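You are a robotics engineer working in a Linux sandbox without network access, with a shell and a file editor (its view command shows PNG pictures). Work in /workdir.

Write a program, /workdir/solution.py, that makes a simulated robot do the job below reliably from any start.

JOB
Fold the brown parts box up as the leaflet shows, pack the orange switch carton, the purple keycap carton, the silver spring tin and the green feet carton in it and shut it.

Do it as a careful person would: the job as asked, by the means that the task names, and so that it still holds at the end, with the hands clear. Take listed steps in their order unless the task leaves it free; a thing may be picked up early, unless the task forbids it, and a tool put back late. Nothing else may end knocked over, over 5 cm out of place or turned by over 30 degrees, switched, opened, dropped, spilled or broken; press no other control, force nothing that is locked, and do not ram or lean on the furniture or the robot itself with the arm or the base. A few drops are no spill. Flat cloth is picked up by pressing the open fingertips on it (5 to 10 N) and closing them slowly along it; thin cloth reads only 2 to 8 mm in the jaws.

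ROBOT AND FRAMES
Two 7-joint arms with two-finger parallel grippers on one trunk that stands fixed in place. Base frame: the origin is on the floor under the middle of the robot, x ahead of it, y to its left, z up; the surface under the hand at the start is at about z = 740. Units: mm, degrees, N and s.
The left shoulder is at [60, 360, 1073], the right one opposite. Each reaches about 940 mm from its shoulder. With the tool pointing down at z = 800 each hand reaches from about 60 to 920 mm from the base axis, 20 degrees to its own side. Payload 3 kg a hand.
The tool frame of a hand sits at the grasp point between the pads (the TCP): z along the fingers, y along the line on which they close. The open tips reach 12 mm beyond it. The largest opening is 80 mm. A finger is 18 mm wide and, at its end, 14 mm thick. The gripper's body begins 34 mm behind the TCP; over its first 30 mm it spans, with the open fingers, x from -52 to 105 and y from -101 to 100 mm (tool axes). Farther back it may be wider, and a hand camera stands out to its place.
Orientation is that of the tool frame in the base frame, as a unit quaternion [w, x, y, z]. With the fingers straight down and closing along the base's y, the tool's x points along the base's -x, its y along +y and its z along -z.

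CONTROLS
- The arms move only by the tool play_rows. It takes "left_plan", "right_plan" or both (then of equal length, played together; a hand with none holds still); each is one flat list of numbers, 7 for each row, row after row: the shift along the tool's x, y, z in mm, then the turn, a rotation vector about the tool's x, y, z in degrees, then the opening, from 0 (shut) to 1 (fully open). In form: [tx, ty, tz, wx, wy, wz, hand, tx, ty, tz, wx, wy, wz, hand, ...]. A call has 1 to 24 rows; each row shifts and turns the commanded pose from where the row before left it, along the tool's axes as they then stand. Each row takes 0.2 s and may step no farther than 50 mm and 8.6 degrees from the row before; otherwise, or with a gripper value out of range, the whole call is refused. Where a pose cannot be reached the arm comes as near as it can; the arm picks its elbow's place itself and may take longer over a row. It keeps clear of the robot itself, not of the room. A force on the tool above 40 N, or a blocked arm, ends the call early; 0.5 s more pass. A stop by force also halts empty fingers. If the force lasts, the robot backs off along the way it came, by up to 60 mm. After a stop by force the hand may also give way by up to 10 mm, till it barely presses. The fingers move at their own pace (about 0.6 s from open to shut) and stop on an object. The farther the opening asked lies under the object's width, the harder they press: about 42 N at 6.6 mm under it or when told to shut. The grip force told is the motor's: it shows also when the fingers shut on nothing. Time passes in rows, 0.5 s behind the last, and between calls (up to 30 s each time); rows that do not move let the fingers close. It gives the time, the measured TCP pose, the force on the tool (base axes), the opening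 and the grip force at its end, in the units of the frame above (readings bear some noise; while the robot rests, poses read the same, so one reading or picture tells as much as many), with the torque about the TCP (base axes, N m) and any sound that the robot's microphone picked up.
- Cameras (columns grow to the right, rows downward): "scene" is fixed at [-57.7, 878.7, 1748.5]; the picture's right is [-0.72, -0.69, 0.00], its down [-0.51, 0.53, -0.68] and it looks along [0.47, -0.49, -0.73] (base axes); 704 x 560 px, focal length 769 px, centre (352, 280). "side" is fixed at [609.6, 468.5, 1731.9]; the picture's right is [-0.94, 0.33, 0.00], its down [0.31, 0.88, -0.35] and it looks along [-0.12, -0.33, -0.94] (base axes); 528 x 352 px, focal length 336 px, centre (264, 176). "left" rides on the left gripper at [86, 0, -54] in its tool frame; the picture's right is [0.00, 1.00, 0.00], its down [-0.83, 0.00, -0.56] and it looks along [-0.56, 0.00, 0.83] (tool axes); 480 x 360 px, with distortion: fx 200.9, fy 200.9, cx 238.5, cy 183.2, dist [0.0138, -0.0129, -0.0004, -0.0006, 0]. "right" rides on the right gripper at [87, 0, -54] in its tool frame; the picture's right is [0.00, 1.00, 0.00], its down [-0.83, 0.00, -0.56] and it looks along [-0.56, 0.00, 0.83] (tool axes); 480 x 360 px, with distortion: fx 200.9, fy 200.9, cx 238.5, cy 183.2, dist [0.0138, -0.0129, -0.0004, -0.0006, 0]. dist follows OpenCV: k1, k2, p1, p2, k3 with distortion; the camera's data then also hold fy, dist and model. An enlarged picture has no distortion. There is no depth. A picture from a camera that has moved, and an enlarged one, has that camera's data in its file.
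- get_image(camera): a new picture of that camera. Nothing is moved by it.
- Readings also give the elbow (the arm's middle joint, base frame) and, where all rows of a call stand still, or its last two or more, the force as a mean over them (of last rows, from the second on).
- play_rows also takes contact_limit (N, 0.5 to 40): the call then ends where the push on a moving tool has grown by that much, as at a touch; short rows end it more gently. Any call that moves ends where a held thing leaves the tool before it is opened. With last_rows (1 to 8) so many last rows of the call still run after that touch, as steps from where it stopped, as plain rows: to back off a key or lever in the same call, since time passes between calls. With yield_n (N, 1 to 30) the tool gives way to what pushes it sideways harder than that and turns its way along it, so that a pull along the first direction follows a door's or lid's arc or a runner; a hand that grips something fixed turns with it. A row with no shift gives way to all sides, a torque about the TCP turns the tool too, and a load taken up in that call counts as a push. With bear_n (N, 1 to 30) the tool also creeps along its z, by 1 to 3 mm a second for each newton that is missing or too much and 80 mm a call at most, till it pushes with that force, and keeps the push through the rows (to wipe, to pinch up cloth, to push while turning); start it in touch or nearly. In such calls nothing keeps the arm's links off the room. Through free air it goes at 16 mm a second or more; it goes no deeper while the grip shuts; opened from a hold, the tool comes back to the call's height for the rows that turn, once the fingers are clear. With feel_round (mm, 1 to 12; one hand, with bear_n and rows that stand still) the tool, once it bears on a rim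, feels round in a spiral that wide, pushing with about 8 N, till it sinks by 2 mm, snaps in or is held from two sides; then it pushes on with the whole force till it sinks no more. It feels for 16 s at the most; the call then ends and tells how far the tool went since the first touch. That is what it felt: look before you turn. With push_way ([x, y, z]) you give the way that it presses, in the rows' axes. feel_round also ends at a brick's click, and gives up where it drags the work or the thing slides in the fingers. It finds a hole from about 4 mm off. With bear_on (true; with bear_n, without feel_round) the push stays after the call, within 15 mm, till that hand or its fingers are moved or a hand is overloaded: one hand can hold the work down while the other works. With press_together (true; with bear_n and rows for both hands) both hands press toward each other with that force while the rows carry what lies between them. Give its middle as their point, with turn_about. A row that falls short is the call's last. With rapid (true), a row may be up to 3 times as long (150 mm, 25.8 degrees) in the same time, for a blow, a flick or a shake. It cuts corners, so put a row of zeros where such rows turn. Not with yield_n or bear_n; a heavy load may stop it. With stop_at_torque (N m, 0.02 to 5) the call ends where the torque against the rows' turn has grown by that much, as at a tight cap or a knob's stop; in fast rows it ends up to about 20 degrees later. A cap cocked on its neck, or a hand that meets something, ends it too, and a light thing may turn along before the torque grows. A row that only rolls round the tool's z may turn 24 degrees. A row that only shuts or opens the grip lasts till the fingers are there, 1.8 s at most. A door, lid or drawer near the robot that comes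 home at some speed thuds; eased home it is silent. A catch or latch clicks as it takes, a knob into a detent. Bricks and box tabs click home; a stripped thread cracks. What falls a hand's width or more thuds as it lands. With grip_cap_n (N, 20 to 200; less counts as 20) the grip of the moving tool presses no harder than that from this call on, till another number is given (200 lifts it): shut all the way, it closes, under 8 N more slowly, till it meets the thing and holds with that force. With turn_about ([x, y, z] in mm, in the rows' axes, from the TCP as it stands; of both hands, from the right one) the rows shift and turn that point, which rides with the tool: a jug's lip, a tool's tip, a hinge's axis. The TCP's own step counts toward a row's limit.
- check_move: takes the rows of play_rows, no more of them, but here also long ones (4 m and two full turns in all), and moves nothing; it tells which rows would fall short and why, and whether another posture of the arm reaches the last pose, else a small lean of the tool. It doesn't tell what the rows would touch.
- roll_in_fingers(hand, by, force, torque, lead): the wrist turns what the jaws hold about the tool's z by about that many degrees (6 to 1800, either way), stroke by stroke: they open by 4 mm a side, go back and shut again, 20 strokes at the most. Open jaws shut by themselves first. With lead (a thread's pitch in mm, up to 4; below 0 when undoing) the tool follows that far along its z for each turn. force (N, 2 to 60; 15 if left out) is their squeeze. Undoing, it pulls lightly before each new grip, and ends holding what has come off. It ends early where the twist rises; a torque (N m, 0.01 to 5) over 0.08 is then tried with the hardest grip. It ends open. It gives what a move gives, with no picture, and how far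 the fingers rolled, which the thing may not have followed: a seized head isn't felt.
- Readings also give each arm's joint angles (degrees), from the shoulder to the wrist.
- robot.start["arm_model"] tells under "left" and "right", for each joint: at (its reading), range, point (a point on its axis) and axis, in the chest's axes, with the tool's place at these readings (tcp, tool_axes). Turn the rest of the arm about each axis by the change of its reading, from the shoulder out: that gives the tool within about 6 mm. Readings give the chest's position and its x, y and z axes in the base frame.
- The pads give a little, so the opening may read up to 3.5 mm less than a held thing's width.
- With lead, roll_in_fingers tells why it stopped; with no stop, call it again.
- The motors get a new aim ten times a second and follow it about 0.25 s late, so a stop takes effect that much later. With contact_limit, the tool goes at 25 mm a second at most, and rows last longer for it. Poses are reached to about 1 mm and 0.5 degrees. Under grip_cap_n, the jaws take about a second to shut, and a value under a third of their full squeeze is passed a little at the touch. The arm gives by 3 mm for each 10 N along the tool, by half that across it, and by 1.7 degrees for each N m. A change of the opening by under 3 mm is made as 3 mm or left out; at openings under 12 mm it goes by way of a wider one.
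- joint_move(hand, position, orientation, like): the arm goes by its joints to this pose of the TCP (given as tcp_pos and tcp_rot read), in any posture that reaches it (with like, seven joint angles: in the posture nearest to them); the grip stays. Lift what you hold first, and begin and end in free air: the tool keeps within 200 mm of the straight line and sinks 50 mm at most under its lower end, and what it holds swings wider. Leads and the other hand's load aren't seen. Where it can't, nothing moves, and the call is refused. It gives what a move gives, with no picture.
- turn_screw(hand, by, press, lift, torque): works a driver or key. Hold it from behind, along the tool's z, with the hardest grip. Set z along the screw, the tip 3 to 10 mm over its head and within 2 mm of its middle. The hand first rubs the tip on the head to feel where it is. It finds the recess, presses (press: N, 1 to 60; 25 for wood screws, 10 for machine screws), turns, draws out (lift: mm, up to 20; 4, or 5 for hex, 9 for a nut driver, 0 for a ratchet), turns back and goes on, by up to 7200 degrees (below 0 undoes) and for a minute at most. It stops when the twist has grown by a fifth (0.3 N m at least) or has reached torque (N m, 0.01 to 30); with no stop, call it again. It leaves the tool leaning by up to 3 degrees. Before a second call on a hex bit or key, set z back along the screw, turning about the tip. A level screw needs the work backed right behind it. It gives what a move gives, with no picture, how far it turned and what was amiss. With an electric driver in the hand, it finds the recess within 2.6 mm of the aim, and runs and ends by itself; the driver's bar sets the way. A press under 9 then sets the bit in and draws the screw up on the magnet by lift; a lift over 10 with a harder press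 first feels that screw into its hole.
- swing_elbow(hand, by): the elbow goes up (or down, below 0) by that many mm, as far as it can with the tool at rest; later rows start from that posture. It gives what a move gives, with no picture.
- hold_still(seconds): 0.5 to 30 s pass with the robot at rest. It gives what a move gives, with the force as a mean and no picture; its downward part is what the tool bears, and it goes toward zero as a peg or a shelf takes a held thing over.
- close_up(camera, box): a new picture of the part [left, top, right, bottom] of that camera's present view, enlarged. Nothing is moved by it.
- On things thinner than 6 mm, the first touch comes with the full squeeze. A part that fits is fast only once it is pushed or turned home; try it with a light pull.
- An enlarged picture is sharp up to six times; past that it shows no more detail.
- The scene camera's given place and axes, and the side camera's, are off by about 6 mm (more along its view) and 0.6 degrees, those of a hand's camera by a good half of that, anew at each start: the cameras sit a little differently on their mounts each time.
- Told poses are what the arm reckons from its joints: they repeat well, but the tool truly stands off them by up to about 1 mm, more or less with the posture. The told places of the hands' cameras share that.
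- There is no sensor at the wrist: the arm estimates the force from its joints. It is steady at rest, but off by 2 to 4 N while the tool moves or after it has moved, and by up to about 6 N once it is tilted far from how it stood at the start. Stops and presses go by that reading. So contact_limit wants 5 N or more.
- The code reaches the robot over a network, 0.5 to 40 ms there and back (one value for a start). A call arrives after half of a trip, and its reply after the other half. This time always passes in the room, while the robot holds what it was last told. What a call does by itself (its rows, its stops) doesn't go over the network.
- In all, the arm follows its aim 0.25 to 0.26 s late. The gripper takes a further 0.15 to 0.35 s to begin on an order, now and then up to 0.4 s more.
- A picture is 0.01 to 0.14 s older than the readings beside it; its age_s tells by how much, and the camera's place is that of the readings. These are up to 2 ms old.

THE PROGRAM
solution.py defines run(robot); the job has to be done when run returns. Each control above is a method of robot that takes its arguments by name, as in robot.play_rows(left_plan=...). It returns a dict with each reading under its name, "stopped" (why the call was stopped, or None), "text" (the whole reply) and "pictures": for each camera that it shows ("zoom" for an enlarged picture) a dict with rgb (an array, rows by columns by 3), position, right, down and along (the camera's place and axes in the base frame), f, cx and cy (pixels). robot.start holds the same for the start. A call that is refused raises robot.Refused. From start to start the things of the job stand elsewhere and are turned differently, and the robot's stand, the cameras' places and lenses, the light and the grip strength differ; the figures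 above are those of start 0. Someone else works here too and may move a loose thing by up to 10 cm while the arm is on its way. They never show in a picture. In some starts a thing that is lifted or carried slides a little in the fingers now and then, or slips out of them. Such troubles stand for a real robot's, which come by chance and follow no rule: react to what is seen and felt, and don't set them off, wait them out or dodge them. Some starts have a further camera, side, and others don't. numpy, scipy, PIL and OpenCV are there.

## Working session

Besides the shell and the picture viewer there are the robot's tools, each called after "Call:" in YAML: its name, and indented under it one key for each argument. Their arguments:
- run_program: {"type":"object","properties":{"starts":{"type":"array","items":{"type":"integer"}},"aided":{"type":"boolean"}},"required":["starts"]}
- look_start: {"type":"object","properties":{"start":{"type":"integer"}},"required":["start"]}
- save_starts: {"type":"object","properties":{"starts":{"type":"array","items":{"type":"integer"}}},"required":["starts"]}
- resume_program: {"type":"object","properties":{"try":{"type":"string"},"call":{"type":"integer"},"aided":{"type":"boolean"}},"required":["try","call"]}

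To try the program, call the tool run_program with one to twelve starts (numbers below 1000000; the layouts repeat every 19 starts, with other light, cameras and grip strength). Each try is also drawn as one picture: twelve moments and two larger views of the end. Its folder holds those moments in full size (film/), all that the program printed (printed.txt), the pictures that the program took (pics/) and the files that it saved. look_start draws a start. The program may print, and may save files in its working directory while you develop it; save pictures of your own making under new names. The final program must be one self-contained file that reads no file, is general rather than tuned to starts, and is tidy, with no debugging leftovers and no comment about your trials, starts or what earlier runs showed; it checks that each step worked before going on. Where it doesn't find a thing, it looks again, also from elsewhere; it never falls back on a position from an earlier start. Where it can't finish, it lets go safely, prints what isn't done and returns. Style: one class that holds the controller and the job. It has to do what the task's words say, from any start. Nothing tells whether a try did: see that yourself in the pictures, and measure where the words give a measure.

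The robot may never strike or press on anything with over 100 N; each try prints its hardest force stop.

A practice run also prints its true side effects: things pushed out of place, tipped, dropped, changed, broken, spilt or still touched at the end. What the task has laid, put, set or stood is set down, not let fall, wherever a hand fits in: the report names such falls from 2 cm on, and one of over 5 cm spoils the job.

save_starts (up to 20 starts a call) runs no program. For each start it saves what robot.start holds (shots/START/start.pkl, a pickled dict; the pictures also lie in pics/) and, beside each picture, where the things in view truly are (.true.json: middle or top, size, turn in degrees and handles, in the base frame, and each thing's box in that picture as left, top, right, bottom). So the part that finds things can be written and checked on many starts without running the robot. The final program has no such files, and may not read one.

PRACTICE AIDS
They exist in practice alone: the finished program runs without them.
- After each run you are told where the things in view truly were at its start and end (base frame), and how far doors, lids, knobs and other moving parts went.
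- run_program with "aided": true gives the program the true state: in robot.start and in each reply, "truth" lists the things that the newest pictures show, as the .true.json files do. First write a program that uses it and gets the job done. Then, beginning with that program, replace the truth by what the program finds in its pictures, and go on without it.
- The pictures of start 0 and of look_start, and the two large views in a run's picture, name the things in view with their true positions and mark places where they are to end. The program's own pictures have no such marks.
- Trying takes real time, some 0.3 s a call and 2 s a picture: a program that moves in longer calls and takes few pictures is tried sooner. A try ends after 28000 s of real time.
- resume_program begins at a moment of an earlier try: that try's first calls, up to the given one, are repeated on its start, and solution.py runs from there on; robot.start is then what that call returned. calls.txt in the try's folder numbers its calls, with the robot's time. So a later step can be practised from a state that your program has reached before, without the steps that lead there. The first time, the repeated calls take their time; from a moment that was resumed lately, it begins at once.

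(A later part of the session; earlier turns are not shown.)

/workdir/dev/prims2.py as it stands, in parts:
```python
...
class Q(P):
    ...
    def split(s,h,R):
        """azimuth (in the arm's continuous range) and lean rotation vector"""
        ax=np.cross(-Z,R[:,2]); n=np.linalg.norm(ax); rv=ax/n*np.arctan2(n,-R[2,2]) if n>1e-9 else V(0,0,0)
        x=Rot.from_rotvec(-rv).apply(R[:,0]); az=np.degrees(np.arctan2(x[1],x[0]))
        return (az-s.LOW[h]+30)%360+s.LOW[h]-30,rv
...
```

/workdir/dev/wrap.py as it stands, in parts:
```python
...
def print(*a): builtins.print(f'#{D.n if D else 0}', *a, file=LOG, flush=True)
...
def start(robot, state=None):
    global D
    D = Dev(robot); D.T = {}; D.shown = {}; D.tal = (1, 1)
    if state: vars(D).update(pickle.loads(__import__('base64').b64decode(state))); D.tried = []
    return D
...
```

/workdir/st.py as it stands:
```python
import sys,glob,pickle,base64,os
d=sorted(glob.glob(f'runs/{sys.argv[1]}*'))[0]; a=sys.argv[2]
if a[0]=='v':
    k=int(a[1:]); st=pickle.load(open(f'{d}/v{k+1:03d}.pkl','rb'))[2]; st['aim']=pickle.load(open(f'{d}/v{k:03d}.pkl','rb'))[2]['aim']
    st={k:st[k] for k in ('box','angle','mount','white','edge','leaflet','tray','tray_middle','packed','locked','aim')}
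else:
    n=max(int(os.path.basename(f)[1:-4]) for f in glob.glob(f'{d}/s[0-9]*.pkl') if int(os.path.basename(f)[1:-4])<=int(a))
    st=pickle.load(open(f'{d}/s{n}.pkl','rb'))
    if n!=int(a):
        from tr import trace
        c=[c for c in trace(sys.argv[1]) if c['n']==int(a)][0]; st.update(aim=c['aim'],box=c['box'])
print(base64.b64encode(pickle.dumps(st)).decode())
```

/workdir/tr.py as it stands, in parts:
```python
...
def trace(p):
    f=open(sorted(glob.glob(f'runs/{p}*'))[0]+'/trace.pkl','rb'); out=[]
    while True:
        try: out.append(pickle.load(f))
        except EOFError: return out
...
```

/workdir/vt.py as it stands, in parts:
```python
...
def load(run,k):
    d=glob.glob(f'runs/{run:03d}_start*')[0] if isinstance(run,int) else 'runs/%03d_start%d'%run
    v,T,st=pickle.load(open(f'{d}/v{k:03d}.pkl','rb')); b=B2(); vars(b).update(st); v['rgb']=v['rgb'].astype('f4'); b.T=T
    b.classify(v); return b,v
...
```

View /workdir/tmp/m.png

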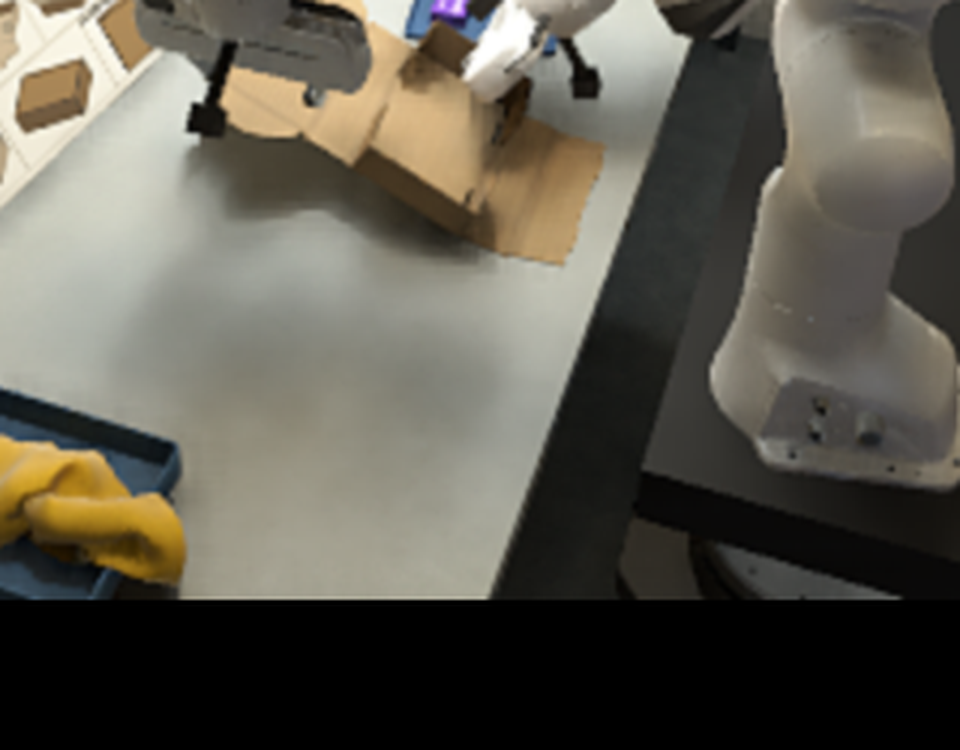

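```bash
cd /workdir; cat > tmp/el.py <<'E'
from tr import *
import sys
for c in trace(sys.argv[1]):
    if int(sys.argv[2])<=c['n']<=int(sys.argv[3]) and 'left_elbow' in c['reply']:
        r=c['reply']; print(c['n'],c['who'][0],*[(h[0],np.round(r[h+'_tcp_pos']).astype(int).tolist(),np.round(r[h+'_elbow']).astype(int).tolist(),np.round(r[h+'_joint angles']).astype(int).tolist()) for h in('left','right')])
E
PYTHONPATH=$PYTHONPATH:. python3 tmp/el.py 106_start3017 18 31 | tr -d ',' ; python3 -c "
import pickle,glob
s=pickle.load(open(glob.glob('shots/*/start.pkl')[0],'rb'))
import pprint; pprint.pprint(s['arm_model']['left'],width=200,compact=True); print([k for k in s])"; python3 -c "
from PIL import Image
m=Image.open('runs/106_start3017/film/01_36s.png'); m.save('tmp/m.png')"
```

```text
18 settle ('l' [468 274 970] [60 333 1398] [-11 -15 19 151 28 44 -103]) ('r' [468 -106 970] [104 -332 1395] [24 -5 5 143 23 37 -78])
20 stand_aside ('l' [451 589 971] [110 396 1394] [-30 -4 -4 138 15 55 -134]) ('r' [468 -106 970] [105 -332 1395] [24 -5 5 143 23 37 -78])
21 hover ('l' [450 589 970] [110 396 1394] [-30 -4 -4 138 15 55 -134]) ('r' [634 -46 871] [274 -253 1295] [25 32 4 103 -3 44 -44])
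22 hover ('l' [395 62 828] [194 280 1360] [14 15 34 148 70 2 -100]) ('r' [634 -46 871] [274 -253 1295] [25 32 4 103 -3 44 -44])
25 pin ('l' [396 63 762] [321 334 1268] [-10 44 56 142 71 -22 -117]) ('r' [634 -46 870] [274 -253 1295] [25 32 4 103 -3 44 -44])
26 pin ('l' [395 63 758] [323 335 1265] [-9 45 55 142 68 -22 -114]) ('r' [634 -46 871] [274 -253 1295] [25 32 4 103 -3 44 -44])
27 pin ('l' [395 63 758] [321 332 1267] [-9 44 54 143 67 -22 -112]) ('r' [634 -46 871] [274 -253 1295] [25 32 4 103 -3 44 -44])
28 pin ('l' [395 63 758] [321 332 1267] [-9 44 54 143 67 -22 -112]) ('r' [634 -46 871] [274 -253 1295] [25 32 4 103 -3 44 -44])
29 hover ('l' [395 63 758] [321 332 1267] [-9 44 54 143 67 -22 -113]) ('r' [592 -34 828] [275 -246 1291] [26 34 5 109 -2 40 -42])
30 lift_edge ('l' [395 63 758] [320 331 1269] [-8 44 54 143 67 -21 -112]) ('r' [556 -23 769] [290 -241 1272] [24 38 9 113 -7 31 -36])
31 let_go ('l' [395 63 758] [320 331 1268] [-8 44 54 143 67 -21 -112]) ('r' [556 -23 770] [290 -241 1272] [24 38 9 113 -7 31 -36])
{'at': [5.51, -6.44, 6.13, 128.51, 0.81, 57.91, 11.2],
 'axis': [[0.0, 0.0, -1.0], [0.0961, 0.9954, 0.0], [0.1116, -0.0108, -0.9937], [0.2012, 0.9795, 0.012], [-0.831, 0.1642, 0.5314], [0.1938, 0.981, 0.0], [0.0003, 0.0, 1.0]],
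 'point': [[60.0, 360.0, 0.0], [60.0, 360.0, 0.0], [24.7, 363.4, 314.0], [105.0, 346.8, 323.2], [466.9, 274.1, 189.0], [466.9, 274.1, 189.0], [553.2, 257.1, 82.0]],
 'range': [[-164.0, 164.0], [-99.0, 99.0], [-164.0, 164.0], [6.0, 174.0], [-164.0, 164.0], [-33.0, 179.0], [-209.0, 119.0]],
 'slides': [False, False, False, False, False, False, False],
 'tcp': [553.2, 257.1, -18.0],
 'tool_axes': [[-1.0, -0.0004, 0.0003], [-0.0004, 1.0, 0.0], [-0.0003, 0.0, -1.0]]}
['stopped', 'text', 'time', 'left_tcp_pos', 'left_tcp_rot', 'left_wrist_force', 'left_ft_torque', 'left_gripper_width', 'left_grip_force', 'left_joint angles', 'left_elbow', 'right_tcp_pos', 'right_tcp_rot', 'right_wrist_force', 'right_ft_torque', 'right_gripper_width', 'right_grip_force', 'right_joint angles', 'right_elbow', 'chest position', 'chest axes', 'pictures', 'arm_model']
```

View /workdir/tmp/m.png

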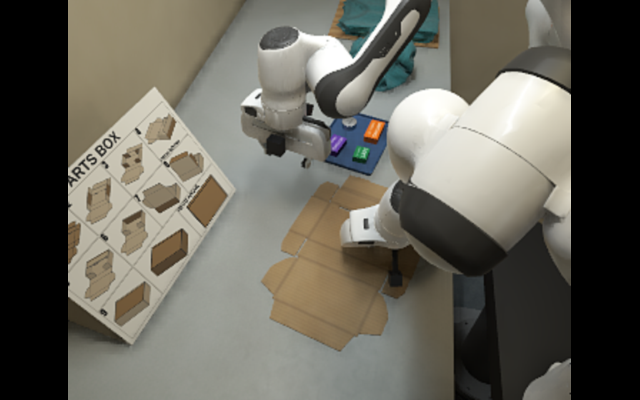

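```bash
cd /workdir; cat > tmp/arms.py <<'E'
from tr import *
import os,cv2
S=pickle.load(open(sorted(glob.glob('shots/*/start.pkl'))[0],'rb'))['arm_model']
def rot(a,t): return cv2.Rodrigues(np.radians(t)*np.array(a,float))[0]
def fk(h,q):
    m=S[h]; R=np.eye(3); t=np.zeros(3); P=[]; A=[]
    for p,a,q0,qq in zip(m['point'],m['axis'],m['at'],q):
        p=np.array(p); P.append(R@p+t); A.append(R@a); Q=rot(a,qq-q0); t=t+R@(p-Q@p); R=R@Q
    P.append(R@m['tcp']+t); return np.array(P)+[0,0,1073],np.array(A)
def chain(h,q):
    P,A=fk(h,q); z=(P[7]-P[6]); z=-A[6]
    flange=P[7]-207*z
    pts=[np.linspace(P[3],P[4],12),np.linspace(P[4],flange,4),np.linspace(flange,P[7]-90*z,5),np.linspace(P[4],P[4]+80*A[5],3),np.linspace(P[4],P[4]-80*A[5],3)]
    return pts,P,A
if __name__=='__main__':
  for d in sorted(sum((glob.glob(f'runs/{p}*') for p in sys.argv[1:]),[])):
    if not os.path.exists(d+'/trace.pkl'): continue
    out=[]
    for c in trace(d[5:]):
        r=c['reply']
        if 'left_elbow' not in r or c['control']=='get_image': continue
        L,PL,_=chain('left',r['left_joint angles']); R,PR,_=chain('right',r['right_joint angles'])
        D=np.array([[np.linalg.norm(a[:,None]-b,axis=2).min() for b in R[:3]] for a in L[:3]])
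        out.append((D.min(),c['n'],c['who'][0],np.unravel_index(D.argmin(),D.shape),r['left_joint angles'][5],r['right_joint angles'][5]))
    out.sort(); seen=[]; s=''
    for o in out:
        if all(abs(o[1]-n)>25 for n in seen):
            seen.append(o[1]); s+=f' | {o[0]:.0f} #{o[1]} {o[2][:9]} {o[3][0]}{o[3][1]} {o[4]:.0f},{o[5]:.0f}'
        if len(seen)==3: break
    print(d[5:],s)
E
PYTHONPATH=$PYTHONPATH:. python3 tmp/arms.py 104 106 09[0-9] 10[0-1] | sort -t'|' -k2 -n | head -40
```

```text
090_start8  | 150 #42 wait 21 -14,59 | 157 #514 shut 21 64,4 | 177 #333 rise 22 22,35
097_start39  | 152 #513 shut 21 64,6 | 176 #329 wait 21 22,35 | 179 #287 wait 21 25,38
097_start64  | 154 #519 shut 21 63,6 | 178 #335 crease 21 22,35 | 179 #294 wait 21 25,38
104_start1009  | 155 #528 shut 21 64,4 | 177 #329 wait 21 22,34 | 179 #287 wait 21 25,38
104_start2006  | 155 #528 shut 21 64,3 | 176 #328 crease 21 22,35 | 179 #287 wait 21 25,38
090_start11  | 156 #508 shut 21 63,4 | 177 #325 wait 21 22,35 | 180 #282 crease 21 25,38
090_start12  | 156 #522 shut 21 64,3 | 176 #329 rise 22 23,35 | 179 #284 wait 21 26,38
097_start135  | 156 #609 shut 21 64,4 | 178 #428 rise 22 22,35 | 178 #384 wait 21 25,38
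097_start19  | 156 #515 shut 21 64,3 | 177 #333 rise 22 22,35 | 179 #289 wait 21 25,38
104_start2005  | 156 #529 shut 21 64,3 | 177 #329 crease 21 22,35 | 179 #287 crease 21 25,38
090_start13  | 157 #566 shut 21 64,3 | 159 #44 lift_edge 21 21,59 | 178 #345 rise 22 23,35
090_start6  | 157 #509 shut 21 64,7 | 177 #327 rise 22 26,39 | 184 #283 wait 21 28,40
097_start111  | 157 #513 shut 21 64,4 | 176 #329 crease 21 23,35 | 179 #287 wait 21 26,38
097_start131  | 157 #516 shut 21 63,4 | 176 #332 crease 21 22,35 | 179 #291 wait 21 25,39
097_start164  | 157 #539 shut 21 65,3 | 176 #331 wait 21 23,34 | 180 #287 wait 21 26,37
097_start184  | 157 #513 shut 21 64,3 | 177 #329 crease 21 22,34 | 178 #287 wait 21 25,38
097_start193  | 157 #587 shut 21 65,3 | 177 #332 crease 21 23,34 | 180 #289 crease 21 26,37
104_start2008  | 157 #529 shut 21 65,3 | 176 #330 wait 21 23,34 | 179 #287 wait 21 26,37
104_start2013  | 157 #596 shut 21 64,3 | 175 #359 rise 22 22,35 | 179 #315 wait 21 25,38
106_start3017  | 157 #554 shut 21 65,3 | 176 #353 crease 21 22,34 | 180 #312 wait 21 26,38
090_start18  | 158 #551 shut 21 64,3 | 178 #349 rise 22 23,35 | 179 #303 crease 21 25,37
104_start2007  | 158 #552 shut 21 64,3 | 176 #333 wait 21 22,34 | 179 #289 crease 21 25,38
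104_start2009  | 158 #528 shut 21 64,4 | 176 #331 rise 22 22,36 | 180 #286 crease 21 25,39
104_start2010  | 158 #530 shut 21 65,3 | 177 #330 wait 21 23,34 | 179 #286 crease 21 26,37
104_start2011  | 158 #559 shut 21 64,4 | 177 #359 crease 21 22,35 | 180 #317 crease 21 25,38
104_start2012  | 158 #528 shut 21 64,3 | 176 #328 crease 21 22,34 | 179 #287 wait 21 26,38
090_start5  | 162 #524 shut 21 64,6 | 175 #328 wait 21 25,38 | 182 #114 rise 22 16,28
090_start2  | 176 #375 crease 21 22,35 | 178 #334 wait 21 25,38 | 181 #37 lift_edge 00 36,30
097_start90  | 192 #112 wait 21 11,22 | 206 #51 crease 22 27,34 | 212 #219 lock_fron 22 57,23
106_start3018  | 193 #113 wait 21 11,21 | 207 #52 crease 22 26,16 | 228 #179 rise 22 13,39
101_start90  | 202 #7 hover 22 57,22
100_start90  | 222 #6 run 22 57,19
098_start90  | 227 #1 run 22 57,23
099_start90  | 245 #2 press_tab 21 57,34
094_start12  | 409 #26 look_down 00 55,53 | 413 #52 settle 21 48,67 | 416 #199 look 22 48,38
093_start12  | 416 #334 look 22 48,38 | 416 #523 look 22 46,41 | 416 #362 look 22 48,38
095_start12  | 416 #95 look 22 48,39 | 416 #46 look 22 48,39 | 463 #19 rise 00 55,52
096_start2  | 418 #1 wait 22 48,38
092_start12  | 478 #53 rise 00 55,49 | 507 #23 rise 00 55,2
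091_start12  | 534 #27 drop 00 55,54 | 617 #1 stand_asi 00 55,38 | 645 #79 drop 00 55,44
```

```bash
cd /workdir; cat > tmp/arms2.py <<'E'
import sys; sys.path.insert(0,'tmp')
from arms import *
for run,ns in (('106_start3017',(22,25,29,30,51,60,70)),('090_start8',(42,)),('090_start13',(44,))):
  for c in trace(run):
    if c['n'] in ns:
        r=c['reply']; L,PL,AL=chain('left',r['left_joint angles']); R,PR,AR=chain('right',r['right_joint angles'])
        D=np.array([[np.linalg.norm(a[:,None]-b,axis=2).min() for b in R] for a in L])
        print(run,c['n'],c['who'][0],'L elbow',PL[3].round(),'wrist',PL[4].round(),'ax6',AL[5].round(2),'tcp',PL[7].round(),'R wrist',PR[4].round(),'ax6',AR[5].round(2),'tcp',PR[7].round(), 'min',D[:3,:3].min().round(), 'bulge',D[3:,:].min(1).round(), D[:,3:].min(0).round())
E
PYTHONPATH=$PYTHONPATH:. python3 tmp/arms2.py; python3 tr.py 106_start3017 30 30 x | cut -c1-900
```

```text
106_start3017 22 hover L elbow [ 194.  280. 1360.] wrist [ 297.   99. 1027.] ax6 [-0.4  0.8 -0.3] tcp [396.  63. 828.] R wrist [ 558.  -91. 1077.] ax6 [-0.5  0.9  0. ] tcp [634. -46. 871.] min 260.0 bulge [256. 197.] [197. 261.]
106_start3017 25 pin L elbow [ 321.  335. 1268.] wrist [311.  80. 969.] ax6 [-0.6  0.7 -0.3] tcp [395.  63. 761.] R wrist [ 558.  -92. 1077.] ax6 [-0.5  0.9  0. ] tcp [634. -47. 871.] min 274.0 bulge [255. 182.] [182. 242.]
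106_start3017 29 hover L elbow [ 321.  332. 1267.] wrist [307.  85. 963.] ax6 [-0.6  0.7 -0.3] tcp [395.  64. 757.] R wrist [ 527.  -82. 1038.] ax6 [-0.5  0.8  0. ] tcp [593. -34. 828.] min 232.0 bulge [218. 147.] [147. 210.]
106_start3017 30 lift_edge L elbow [ 320.  331. 1269.] wrist [306.  85. 963.] ax6 [-0.6  0.8 -0.3] tcp [395.  63. 758.] R wrist [495. -80. 978.] ax6 [-0.6  0.8  0. ] tcp [556. -23. 769.] min 199.0 bulge [174. 103.] [103. 177.]
106_start3017 51 pin L elbow [ 314.  291. 1267.] wrist [489. 112. 964.] ax6 [ 0.3  0.9 -0.3] tcp [517.  29. 757.] R wrist [ 229.  -23. 1076.] ax6 [-0.9  0.3 -0. ] tcp [257.  61. 869.] min 270.0 bulge [268. 202.] [259. 202.]
106_start3017 60 lift_edge L elbow [ 314.  290. 1266.] wrist [492. 112. 964.] ax6 [ 0.3  0.9 -0.3] tcp [521.  29. 757.] R wrist [306. -42. 966.] ax6 [-1.   0.1 -0.1] tcp [331.  40. 758.] min 233.0 bulge [191. 121.] [183. 121.]
106_start3017 70 pin L elbow [ 313.  290. 1268.] wrist [494. 111. 969.] ax6 [ 0.3  0.9 -0.3] tcp [521.  28. 761.] R wrist [ 242.  -23. 1036.] ax6 [-1.   0.1 -0.1] tcp [265.  60. 828.] min 273.0 bulge [237. 173.] [241. 173.]
090_start8 42 wait L elbow [ 245.  248. 1318.] wrist [347. 318. 945.] ax6 [0.6 0.8 0.2] tcp [463. 277. 756.] R wrist [ 534.  138. 1006.] ax6 [-0.6  0.8  0.1] tcp [586. 207. 798.] min 150.0 bulge [194. 194.] [110. 180.]
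090_start13 44 lift_edge L elbow [ 235.  488. 1317.] wrist [386. 399. 966.] ax6 [ 1.  -0.1  0.2] tcp [427. 326. 757.] R wrist [ 501.  174. 1004.] ax6 [-0.7  0.7  0.1] tcp [548. 250. 797.] min 159.0 bulge [160. 183.] [120. 191.]
#30 lift_edge r3 [112 -35 7] lag[1.7 0.1 10.6] w80.1 F[0 0 -1] stopped:stopped in row 3 (left hand): the force on the tool passed its limit a
time: 42.1
left_tcp_pos: [395.1, 63.2, 758.0]
left_tcp_rot: [0.142, 0.606, 0.775, -0.112]
left_wrist_force: [-2.3, -0.9, 2.6]
left_ft_torque: [-0.12, -0.37, 0.07]
left_gripper_width: 47.8
left_grip_force: 0.0
left_joint angles: [-8.4, 43.5, 54.1, 142.7, 67.0, -21.2, -112.5]
left_elbow: [320.0, 331.0, 1268.9]
right_tcp_pos: [556.1, -23.4, 769.3]
right_tcp_rot: [-0.013, -0.603, 0.797, 0.019]
right_wrist_force: [0.1, 0.3, -0.9]
right_ft_torque: [0.21, -0.19, -0.01]
right_gripper_width: 80.1
right_grip_force: 0.0
right_joint angles: [24.4, 38.0, 9.2, 113.2, -7.2, 31.1, -36.2]
right_elbow: [290.0, -240.9, 1272.0]
right joints allow a turn about the tool's z of: [0.0, -200.0]
the left forearm leant on something, up to 19 N
chest position: [0.1, 0.0, 1073.0]
chest axes: [[1.0, 0.0, -0.0001], [0.0, 1.0, -0.0001], [0.0001, 0.0001, 1.0]]
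stops so far: 1, the hardest at 40 N
stopped in row 3 (left hand): the force on the tool passed its limit at 40 N (the readings are from after the stop) (forearm on the other arm); the commanded pose is now the measured one
```

```bash
cd /workdir; cat > tmp/arms3.py <<'E'
import sys; sys.path.insert(0,'tmp')
from arms import *
from scipy.spatial.transform import Rotation
def true_pts(h,r):
    L,P,A=chain(h,r[h+'_joint angles'])
    bul=np.linspace(P[4]+80*A[5],P[4]+.45*(P[3]-P[4])+20*A[5],4)
    return np.vstack([*L[:4],bul]),P,A
def pred(h,r):
    w,*xyz=r[h+'_tcp_rot']; R=Rotation.from_quat([*xyz,w]).as_matrix(); p=np.array(r[h+'_tcp_pos']); z=R[:,2]
    F=p-207*z; sh=np.array([60,360*(1 if h=='left' else -1),1073]); u=sh-F; u-=z*(u@z); u/=np.linalg.norm(u)
    return F+88*u, np.cross(u,z)
if __name__=='__main__':
  for d in sorted(sum((glob.glob(f'runs/{p}*') for p in sys.argv[1:]),[])):
    if not os.path.exists(d+'/trace.pkl'): continue
    out=[]
    for c in trace(d[5:]):
        r=c['reply']
        if 'left_elbow' not in r or c['control']=='get_image': continue
        L,PL,AL=true_pts('left',r); R,PR,AR=true_pts('right',r)
        D=np.linalg.norm(L[:,None]-R,axis=2).min()
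        out.append((D,c['n'],c['who'][0],np.linalg.norm(pred('left',r)[0]-PL[4]),np.linalg.norm(pred('right',r)[0]-PR[4]),pred('right',r)[1]@AR[5]))
    out.sort(); seen=[]; s=''
    for o in out:
        if all(abs(o[1]-n)>25 for n in seen):
            seen.append(o[1]); s+=f' | {o[0]:.0f} #{o[1]} {o[2][:6]} e{o[3]:.0f},{o[4]:.0f}'
        if len(seen)==4: break
    if out and out[0][0]<200: print(d[5:],int(d.split('start')[1])%19,s)
E
PYTHONPATH=$PYTHONPATH:. python3 tmp/arms3.py 104 106 090 097 | sort -t'|' -k2 -n | head -40
```

```text
090_start8 8  | 100 #36 lift_e e33,7 | 157 #514 shut e55,53 | 177 #333 rise e17,2 | 179 #289 wait e11,24
090_start13 13  | 110 #39 lift_e e119,7 | 157 #566 shut e54,55 | 178 #345 rise e16,3 | 179 #300 wait e12,24
106_start3017 15  | 138 #34 let_go e73,7 | 157 #554 shut e55,54 | 176 #353 crease e17,2 | 179 #137 wait e46,3
097_start39 1  | 152 #513 shut e56,63 | 176 #329 wait e16,2 | 179 #287 wait e12,22 | 187 #131 fold_e e35,33
097_start64 7  | 154 #519 shut e56,61 | 178 #112 wait e36,7 | 178 #335 crease e17,3 | 179 #294 wait e11,23
104_start1009 2  | 155 #528 shut e56,56 | 177 #329 wait e17,4 | 178 #31 lift_e e45,1 | 179 #287 wait e12,23
104_start2006 11  | 155 #528 shut e56,52 | 176 #328 crease e18,2 | 179 #287 wait e12,23 | 185 #132 wait e35,34
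090_start11 11  | 156 #508 shut e56,49 | 177 #325 wait e16,2 | 180 #282 crease e12,22 | 186 #128 fold_e e35,34
090_start12 12  | 156 #522 shut e55,56 | 176 #329 rise e17,3 | 179 #284 wait e11,24 | 188 #129 fold_e e34,33
097_start135 2  | 156 #609 shut e56,57 | 178 #428 rise e16,1 | 178 #384 wait e12,23 | 179 #33 lift_e e45,11
097_start19 0  | 156 #515 shut e56,50 | 177 #333 rise e16,2 | 179 #289 wait e11,23 | 184 #116 rise e32,9
104_start2005 10  | 156 #529 shut e57,52 | 177 #329 crease e16,2 | 179 #113 wait e18,21 | 179 #287 crease e12,23
090_start6 6  | 157 #509 shut e54,43 | 177 #327 rise e21,5 | 184 #283 wait e3,12 | 187 #128 fold_e e32,26
097_start111 16  | 157 #513 shut e55,54 | 176 #329 crease e17,1 | 179 #287 wait e11,22 | 185 #131 fold_e e36,34
097_start131 17  | 157 #516 shut e56,49 | 176 #332 crease e17,3 | 179 #291 wait e11,23 | 188 #112 wait e14,17
097_start164 12  | 157 #539 shut e54,55 | 173 #112 wait e33,17 | 176 #331 wait e16,1 | 180 #287 wait e11,24
097_start184 13  | 157 #513 shut e55,53 | 162 #33 lift_e e53,10 | 177 #329 crease e17,3 | 178 #287 wait e13,23
097_start193 3  | 157 #587 shut e54,56 | 177 #332 crease e15,1 | 180 #289 crease e12,23 | 182 #117 rise e28,6
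104_start2008 13  | 157 #529 shut e55,54 | 159 #33 lift_e e54,10 | 176 #330 wait e16,2 | 179 #287 wait e12,24
104_start2013 18  | 157 #596 shut e55,53 | 170 #139 wait e52,5 | 175 #359 rise e16,2 | 179 #315 wait e12,24
090_start18 18  | 158 #551 shut e55,54 | 178 #349 rise e17,3 | 178 #110 crease e47,4 | 179 #303 crease e11,23
104_start2007 12  | 158 #552 shut e56,52 | 176 #333 wait e17,1 | 179 #289 crease e9,24 | 181 #117 rise e39,6
104_start2009 14  | 158 #528 shut e55,54 | 176 #331 rise e17,1 | 180 #286 crease e10,23 | 185 #131 fold_e e36,35
104_start2010 15  | 158 #530 shut e56,53 | 160 #39 wait e135,49 | 177 #330 wait e15,1 | 179 #286 crease e15,24
104_start2011 16  | 158 #559 shut e55,52 | 177 #359 crease e17,2 | 180 #317 crease e11,22 | 187 #131 fold_e e35,34
104_start2012 17  | 158 #528 shut e56,48 | 176 #328 crease e16,1 | 179 #287 wait e12,23 | 185 #132 wait e34,35
090_start5 5  | 162 #524 shut e51,37 | 171 #38 wait e19,3 | 175 #328 wait e12,1 | 182 #114 rise e21,5
090_start2 2  | 176 #375 crease e16,2 | 178 #334 wait e12,24 | 181 #79 lift_e e32,11 | 181 #160 wait e17,18
097_start90 14  | 185 #132 wait e30,39 | 185 #175 fold_e e40,13 | 202 #33 lift_e e18,13 | 211 #99 wait e2,26
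106_start3018 16  | 185 #132 fold_e e35,34 | 189 #177 unpinc e34,14 | 207 #52 crease e12,27 | 210 #99 lift_e e8,20
```

```bash
cd /workdir; python3 - <<'E'
s=open('tmp/arms3.py').read()
s=s.replace("bul=np.linspace(P[4]+80*A[5],P[4]+.45*(P[3]-P[4])+20*A[5],4)","k=-1 if h=='left' else 1; bul=np.linspace(P[4]+k*80*A[5],P[4]+.45*(P[3]-P[4])+k*60*A[5],5)").replace("*L[:4],bul","*L[:3],bul")
open('tmp/arms3.py','w').write(s)
E
PYTHONPATH=$PYTHONPATH:. python3 tmp/arms3.py 104 106 090 097 | sort -t'|' -k2 -n | head -40; grep -l "leant\|other arm" runs/*/log.txt runs/*/printed.txt | head -20; cp start0/pics/000_scene.png tmp/m.png
```

```text
090_start8 8  | 100 #36 lift_e e33,7 | 107 #289 wait e11,24 | 111 #331 wait e17,3 | 113 #136 fold_e e21,34
106_start3017 15  | 100 #30 lift_e e94,7 | 107 #294 lift_e e6,26 | 109 #353 crease e17,2 | 111 #159 unpinc e26,31
097_start164 12  | 105 #331 wait e16,1 | 108 #269 lift_e e6,25 | 109 #133 fold_e e24,34 | 121 #175 fold_e e30,15
097_start64 7  | 105 #276 lift_e e5,25 | 109 #335 crease e17,3 | 111 #131 fold_e e30,32 | 113 #175 fold_e e32,14
104_start2007 12  | 105 #272 lift_e e4,26 | 107 #333 wait e17,1 | 108 #136 fold_e e27,33 | 115 #178 fold_e e40,14
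104_start2012 17  | 105 #269 lift_e e4,26 | 109 #328 crease e16,1 | 112 #132 wait e34,35 | 117 #175 fold_e e31,14
090_start11 11  | 106 #265 lift_e e6,25 | 109 #324 crease e16,2 | 112 #128 fold_e e35,34 | 114 #172 fold_e e33,15
090_start2 2  | 106 #79 lift_e e32,11 | 107 #316 lift_e e5,25 | 108 #375 crease e16,2 | 112 #179 fold_e e32,33
090_start5 5  | 106 #328 wait e12,1 | 110 #268 lift_e e4,13 | 115 #132 wait e31,25 | 120 #175 fold_e e26,8
097_start111 16  | 106 #269 lift_e e4,25 | 108 #329 crease e17,1 | 111 #134 unpinc e24,34 | 119 #175 fold_e e32,14
097_start131 17  | 106 #273 lift_e e6,24 | 110 #312 lift_e e17,21 | 113 #131 fold_e e33,34 | 114 #176 unpinc e34,14
097_start135 2  | 106 #366 lift_e e6,26 | 108 #33 lift_e e45,11 | 111 #406 lift_e e17,21 | 112 #132 wait e32,32
097_start19 0  | 106 #271 lift_e e5,26 | 110 #311 lift_e e18,21 | 113 #135 fold_e e24,32 | 115 #178 unpinc e34,15
097_start39 1  | 106 #269 lift_e e5,25 | 107 #329 wait e16,2 | 113 #131 fold_e e35,33 | 115 #175 fold_e e32,16
104_start2008 13  | 106 #269 lift_e e6,26 | 109 #329 crease e17,2 | 111 #134 unpinc e22,35 | 114 #33 lift_e e54,10
104_start2011 16  | 106 #300 lift_e e5,25 | 109 #359 crease e17,2 | 112 #134 unpinc e24,34 | 119 #175 fold_e e32,14
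097_start184 13  | 107 #269 lift_e e5,26 | 109 #329 crease e17,3 | 112 #134 unpinc e23,34 | 115 #33 lift_e e53,10
097_start193 3  | 107 #272 lift_e e6,25 | 108 #332 crease e15,1 | 111 #136 fold_e e25,33 | 122 #179 unpinc e33,14
104_start1009 2  | 107 #269 lift_e e6,25 | 108 #30 lift_e e45,1 | 111 #329 wait e17,4 | 114 #175 fold_e e32,15
104_start2005 10  | 107 #270 lift_e e5,24 | 108 #329 crease e16,2 | 111 #133 wait e32,36 | 115 #177 unpinc e30,16
104_start2006 11  | 107 #269 lift_e e6,24 | 107 #328 crease e18,2 | 111 #133 fold_e e25,34 | 115 #175 fold_e e34,15
104_start2009 14  | 107 #269 lift_e e5,24 | 109 #134 unpinc e25,35 | 110 #328 crease e17,2 | 121 #175 fold_e e31,13
104_start2013 18  | 107 #297 lift_e e5,26 | 110 #356 crease e15,2 | 111 #160 fold_e e25,32 | 117 #203 unpinc e34,14
090_start12 12  | 108 #266 lift_e e6,26 | 110 #308 lift_e e17,10 | 113 #131 fold_e e23,33 | 118 #174 unpinc e33,14
090_start13 13  | 108 #282 lift_e e5,25 | 110 #39 lift_e e119,7 | 111 #140 unpinc e22,35 | 111 #324 lift_e e17,10
090_start18 18  | 108 #286 lift_e e6,25 | 110 #328 lift_e e17,10 | 111 #133 unpinc e26,33 | 118 #174 fold_e e34,15
090_start6 6  | 108 #265 lift_e e4,13 | 108 #307 lift_e e20,9 | 110 #131 unpinc e23,27 | 117 #172 fold_e e29,10
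104_start2010 15  | 109 #29 hover e136,22 | 109 #329 crease e16,1 | 110 #269 lift_e e8,26 | 111 #134 unpinc e25,33
097_start90 14  | 110 #132 wait e30,39 | 117 #175 fold_e e40,13 | 133 #38 lift_e e18,16 | 136 #99 wait e2,26
106_start3018 16  | 110 #135 unpinc e24,34 | 116 #177 unpinc e34,14 | 136 #99 lift_e e8,20 | 164 #39 lift_e e13,26
runs/009_start4/log.txt
runs/011_start4/log.txt
runs/016_start4/log.txt
runs/017_start4/log.txt
runs/020_start4/log.txt
runs/022_start4/log.txt
runs/028_start4/log.txt
runs/035_start4/log.txt
runs/042_start4/log.txt
runs/047_start4/log.txt
runs/083_start0/log.txt
runs/083_start2/log.txt
runs/083_start3/log.txt
runs/087_start2/log.txt
runs/090_start12/log.txt
runs/090_start2/log.txt
runs/106_start3017/log.txt
runs/068_start0/printed.txt
```

View /workdir/runs/106_start3017/film/00_0s.png

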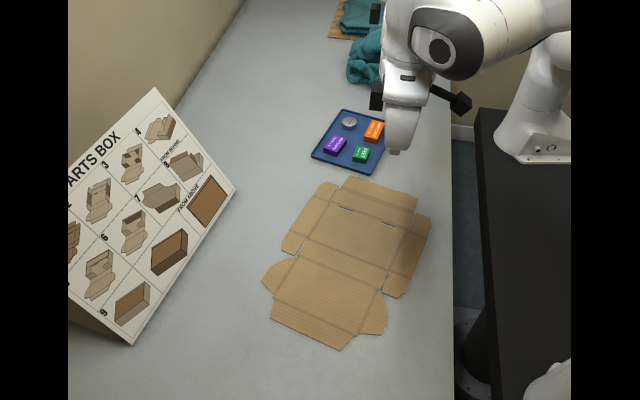

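```bash
cd /workdir; cat > tmp/arms4.py <<'E'
import sys; sys.path.insert(0,'tmp')
from arms import *
from scipy.spatial.transform import Rotation
def spheres(W,a6,up,F,z):
    c=[(W+30*a6,60),(W+82*a6,50),(W+220*up,60),(W+180*up+52*a6,40),(W+140*up+80*a6,27),(W+100*up+87*a6,27),(W+55*up+95*a6,27),
       (F-35*z,47),(F+15*z,47),(W-15*a6,45),(F+70*z,45)]
    return np.array([p for p,_ in c]),np.array([r for _,r in c])
def true_s(h,r):
    P,A=fk(h,r[h+'_joint angles']); z=-A[6]; k=-1 if h=='left' else 1
    return spheres(P[4],k*A[5],-A[4] if (P[3]-P[4])@A[4]<0 else A[4],P[7]-207*z,z)
def pred_s(h,r):
    w,*xyz=r[h+'_tcp_rot']; R=Rotation.from_quat([*xyz,w]).as_matrix(); p=np.array(r[h+'_tcp_pos']); z=R[:,2]
    F=p-207*z; sh=np.array([60,360*(1 if h=='left' else -1),1073]); u=sh-F; u-=z*(u@z); u/=np.linalg.norm(u); k=-1 if h=='left' else 1
    W=F+88*u; a=k*np.cross(u,z)*-1; up=(u-z)/2**.5
    return spheres(W,a,up,F,z)
def gap(a,b):
    D=np.linalg.norm(a[0][:,None]-b[0],axis=2)-a[1][:,None]-b[1]; return D.min(),np.unravel_index(D.argmin(),D.shape)
if __name__=='__main__':
  for d in sorted(sum((glob.glob(f'runs/{p}*') for p in sys.argv[1:]),[])):
    if not os.path.exists(d+'/trace.pkl'): continue
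    out=[]
    for c in trace(d[5:]):
        r=c['reply']
        if 'left_elbow' not in r or c['control']=='get_image': continue
        L,R=true_s('left',r),true_s('right',r); g,w=gap(L,R)
        out.append((g,c['n'],c['who'][0],w,gap(L,pred_s('right',r))[0],gap(pred_s('left',r),pred_s('right',r))[0]))
    out.sort(); seen=[]; s=''
    for o in out:
        if all(abs(o[1]-n)>25 for n in seen):
            seen.append(o[1]); s+=f' | {o[0]:.0f} #{o[1]} {o[2][:4]} {o[3][0]}-{o[3][1]} p{o[4]:.0f},{o[5]:.0f}'
        if len(seen)==4: break
    if out and out[0][0]<100: print(d[5:].replace('start',''),int(d.split('start')[1])%19,s)
E
PYTHONPATH=$PYTHONPATH:. python3 tmp/arms4.py 104 106 090 | sort -t'|' -k2 -n | head -22; grep -h "leant\|other arm" runs/090_start{2,12}/log.txt runs/087_start2/log.txt | cut -c1-200
```

```text
090_8 8  | -1 #36 lift 7-1 p5,5 | 3 #271 lift 1-1 p37,31 | 7 #310 lift 1-1 p36,47 | 10 #136 fold 1-1 p51,75
106_3017 15  | -1 #30 lift 1-1 p-2,61 | 3 #294 lift 1-1 p38,32 | 6 #353 crea 1-1 p3,17 | 7 #159 unpi 1-1 p48,76
104_2007 12  | 1 #272 lift 1-1 p36,32 | 4 #333 wait 1-1 p4,18 | 4 #136 fold 1-1 p46,76 | 12 #178 fold 1-1 p32,60
104_2012 17  | 1 #269 lift 1-1 p35,31 | 5 #328 crea 1-1 p4,18 | 8 #132 wait 1-1 p55,82 | 14 #175 fold 1-1 p32,59
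090_11 11  | 2 #265 lift 1-1 p35,30 | 5 #324 crea 1-1 p4,17 | 8 #128 fold 1-1 p55,83 | 11 #172 fold 1-1 p31,59
090_2 2  | 2 #79 lift 1-1 p-11,31 | 3 #316 lift 1-1 p37,31 | 5 #375 crea 1-1 p3,16 | 8 #179 fold 1-1 p53,79
104_2008 13  | 2 #269 lift 1-1 p37,32 | 6 #329 crea 1-1 p4,18 | 8 #134 unpi 1-1 p51,76 | 12 #33 lift 1-1 p25,42
104_2011 16  | 2 #300 lift 1-1 p36,31 | 5 #359 crea 1-1 p3,17 | 8 #134 unpi 1-1 p50,76 | 16 #175 fold 1-1 p35,60
090_5 5  | 3 #328 wait 1-1 p3,14 | 6 #268 lift 1-1 p25,28 | 12 #132 wait 1-1 p45,70 | 17 #175 fold 1-1 p27,50
104_2005 10  | 3 #270 lift 1-1 p36,31 | 5 #329 crea 1-1 p4,17 | 8 #133 wait 1-1 p57,84 | 12 #177 unpi 1-1 p33,60
104_2006 11  | 3 #269 lift 1-1 p36,31 | 4 #328 crea 1-1 p3,17 | 7 #133 fold 1-1 p49,77 | 11 #175 fold 1-1 p32,59
104_2009 14  | 3 #269 lift 1-1 p36,31 | 6 #134 unpi 1-1 p49,77 | 7 #328 crea 1-1 p6,19 | 18 #175 fold 1-1 p36,60
104_2013 18  | 3 #297 lift 1-1 p37,31 | 7 #160 fold 1-1 p48,76 | 7 #356 crea 1-1 p5,17 | 13 #203 unpi 1-1 p32,59
090_12 12  | 4 #266 lift 1-1 p39,33 | 7 #308 lift 1-1 p21,30 | 10 #131 fold 1-1 p51,77 | 14 #174 unpi 1-1 p34,59
090_13 13  | 4 #282 lift 1-1 p38,32 | 7 #140 unpi 1-1 p50,76 | 8 #342 crea 1-1 p5,19 | 9 #39 lift 7-1 p17,16
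090_18 18  | 4 #286 lift 1-1 p38,32 | 7 #133 unpi 1-1 p49,77 | 8 #328 lift 1-1 p22,31 | 15 #174 fold 1-1 p35,61
104_1009 2  | 4 #269 lift 1-1 p37,31 | 5 #30 lift 1-1 p6,49 | 8 #329 wait 1-1 p4,18 | 10 #132 wait 1-1 p55,79
090_6 6  | 5 #265 lift 1-1 p23,28 | 6 #324 crea 1-1 p0,16 | 6 #131 unpi 1-1 p38,64 | 13 #172 fold 1-1 p26,52
104_2010 15  | 5 #29 hove 1-1 p-13,106 | 6 #329 crea 1-1 p5,18 | 6 #269 lift 1-1 p41,33 | 7 #134 unpi 1-1 p49,76
106_3018 16  | 6 #135 unpi 1-1 p49,76 | 12 #177 unpi 1-1 p32,59 | 33 #99 lift 1-1 p60,66 | 62 #39 lift 1-1 p37,51
#37 KEY [('the left forearm leant on something, up to 13 N', '')]
#38 KEY [('the left forearm leant on something, up to 21 N', '')]
#39 KEY [('the left forearm leant on something, up to 8 N', '')]
#28 KEY [('the left forearm leant on something, up to 7 N', '')]
#29 KEY [('the left forearm leant on something, up to 6 N', '')]
#1 KEY [('left hand would fall short', 'row 14 (row 14: the arm would meet the other arm; short by 35.0 mm and 0.0 degrees; another posture of the arm reaches the last pose)'), ('right hand would fall
#1 Role(name='left side', worker='left', camera=90, slant=0, y=0) 0.5601599216461182 {'stopped': None, 'text': 'left hand would fall short: row 14 (row 14: the arm would meet the other arm; short by 3
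#3 Role(name='right side', worker='left', camera=90, slant=0, y=0) 0.5752949714660645 {'stopped': None, 'text': 'left hand would fall short: row 2, 3, 7 (row 2: the arm would meet the other arm; short
```

```bash
cd /workdir; cat > tmp/arms5.py <<'E'
import sys; sys.path.insert(0,'tmp')
from arms4 import *
for c in trace(sys.argv[1]):
    r=c['reply']
    if int(sys.argv[2])<=c['n']<=int(sys.argv[3]) and 'left_elbow' in r and c['control']!='get_image':
        L,R=true_s('left',r),true_s('right',r); g,w=gap(L,R)
        if g<float(sys.argv[4]): print(c['n'],c['who'][0][:7],''.join(k[0] for k in c['args'] if 'plan' in k),'g%.0f p%.0f,%.0f'%(g,gap(L,pred_s('right',r))[0],gap(pred_s('left',r),pred_s('right',r))[0]),*[str(np.round(r[h+'_joint angles']).astype(int).tolist()).replace(', ',' ') for h in('left','right')])
E
PYTHONPATH=$PYTHONPATH:. python3 tmp/arms5.py 104_start2012 90 345 28
```

```text
111 crease l g26 p50,51 [-32 25 36 148 3 11 -90] [46 47 5 102 17 21 -57]
112 wait  g25 p48,51 [-32 25 36 148 3 11 -90] [46 47 5 102 17 21 -57]
129 pinch l g25 p67,112 [-2 11 17 163 40 5 -205] [52 38 -5 113 32 22 18]
130 pinch l g25 p66,113 [-2 11 17 163 40 5 -204] [52 38 -5 113 32 22 18]
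131 fold_ea l g9 p55,82 [11 16 2 152 30 12 -51] [52 38 -4 113 32 22 18]
132 wait  g8 p55,82 [11 16 3 152 31 12 -51] [52 38 -4 113 32 22 18]
133 fold_ea l g9 p51,77 [-3 14 18 158 20 8 -100] [52 38 -5 113 32 22 18]
134 unpinch l g9 p51,77 [-3 14 18 158 20 8 -100] [52 38 -5 113 32 22 18]
135 unpinch l g25 p67,91 [-5 4 19 160 21 15 -100] [52 38 -5 113 32 22 18]
136 rise l g26 p67,92 [-4 4 19 160 21 15 -100] [52 38 -4 113 32 22 18]
175 fold_ea r g14 p32,59 [-14 21 20 148 28 13 -22] [50 47 -6 93 15 37 -51]
176 unpinch r g14 p33,59 [-14 21 20 148 28 13 -22] [50 47 -6 93 16 36 -52]
177 unpinch r g25 p42,69 [-14 21 20 148 28 13 -22] [50 42 -6 96 14 39 -51]
178 rise r g25 p42,69 [-14 21 20 148 28 13 -22] [50 42 -6 95 14 39 -51]
179 unpinch l g25 p42,68 [-14 21 20 148 28 13 -22] [50 42 -6 95 14 39 -51]
180 unpinch l g25 p42,68 [-14 21 20 148 28 13 -22] [50 42 -6 95 14 39 -51]
266 lift_ed l g13 p46,42 [1 37 6 118 -3 25 8] [44 58 -8 80 32 37 -74]
267 lift_ed l g12 p45,41 [1 38 6 118 -3 25 9] [44 58 -8 80 31 37 -74]
268 lift_ed l g6 p39,35 [2 38 6 117 -3 25 10] [44 58 -8 80 31 37 -74]
269 lift_ed l g1 p35,31 [3 34 6 118 -3 27 11] [44 58 -8 80 31 37 -74]
272 lift_ed l g26 p60,61 [-4 37 9 118 0 24 3] [44 58 -8 80 31 37 -74]
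273 lift_ed l g6 p40,41 [-1 33 10 119 1 28 6] [44 58 -8 80 31 37 -74]
274 wait  g6 p40,41 [-1 33 10 119 1 28 6] [44 58 -8 80 31 37 -74]
286 crease l g6 p37,28 [-24 42 31 117 -12 26 -79] [47 60 -8 75 30 38 -69]
287 wait  g6 p37,29 [-24 42 31 117 -12 26 -79] [47 60 -8 75 30 38 -69]
308 lift_ed r g7 p36,46 [-4 39 13 117 16 25 -99] [53 58 -20 79 27 46 23]
309 lift_ed r g8 p36,46 [-4 39 13 117 16 25 -99] [52 59 -20 78 27 46 23]
310 lift_ed r g12 p31,40 [-4 39 13 117 16 25 -99] [48 59 -13 77 18 45 28]
311 lift_ed r g9 p23,33 [-4 39 13 117 16 25 -99] [46 57 -10 76 14 47 31]
315 lift_ed r g16 p32,42 [-4 39 13 116 16 25 -99] [44 54 -8 79 16 44 29]
316 wait  g16 p32,42 [-4 39 13 116 16 25 -99] [44 54 -8 79 16 44 29]
328 crease r g5 p4,18 [-2 38 15 118 15 22 -95] [25 57 16 81 -1 34 -56]
329 wait  g6 p5,18 [-2 38 15 118 15 22 -95] [25 57 16 81 -1 34 -56]
```

```bash
cd /workdir; cat runs/102_start1009/printed.txt | cut -c1-300; cat r.sh m.sh
```

```text
raise the left lid wing: stopped in row 2 (left hand): the force on the tool passed its limit at 40 N (the readings are from after the stop); the commanded pose is now the measured one
The box is folded, packed and shut.
#!/bin/bash
# r.sh run call|vN "body" -> dev build resuming with saved state (body is indented here)
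cat src/*.py dev/wrap.py > solution.py; printf 'STATE = "%s"\ndef run(robot):\n    d=start(robot, STATE)\n%s\n' "$(python3 st.py $1 $2)" "$(echo "$3" | sed 's/^/    /')" >> solution.py; python3 -m py_compile solution.py
#!/bin/bash
# m.sh "python body of run()"  -> dev build
cat src/*.py dev/wrap.py > solution.py; printf 'def run(robot):\n    %s\n' "$1" >> solution.py; python3 -m py_compile solution.py
```

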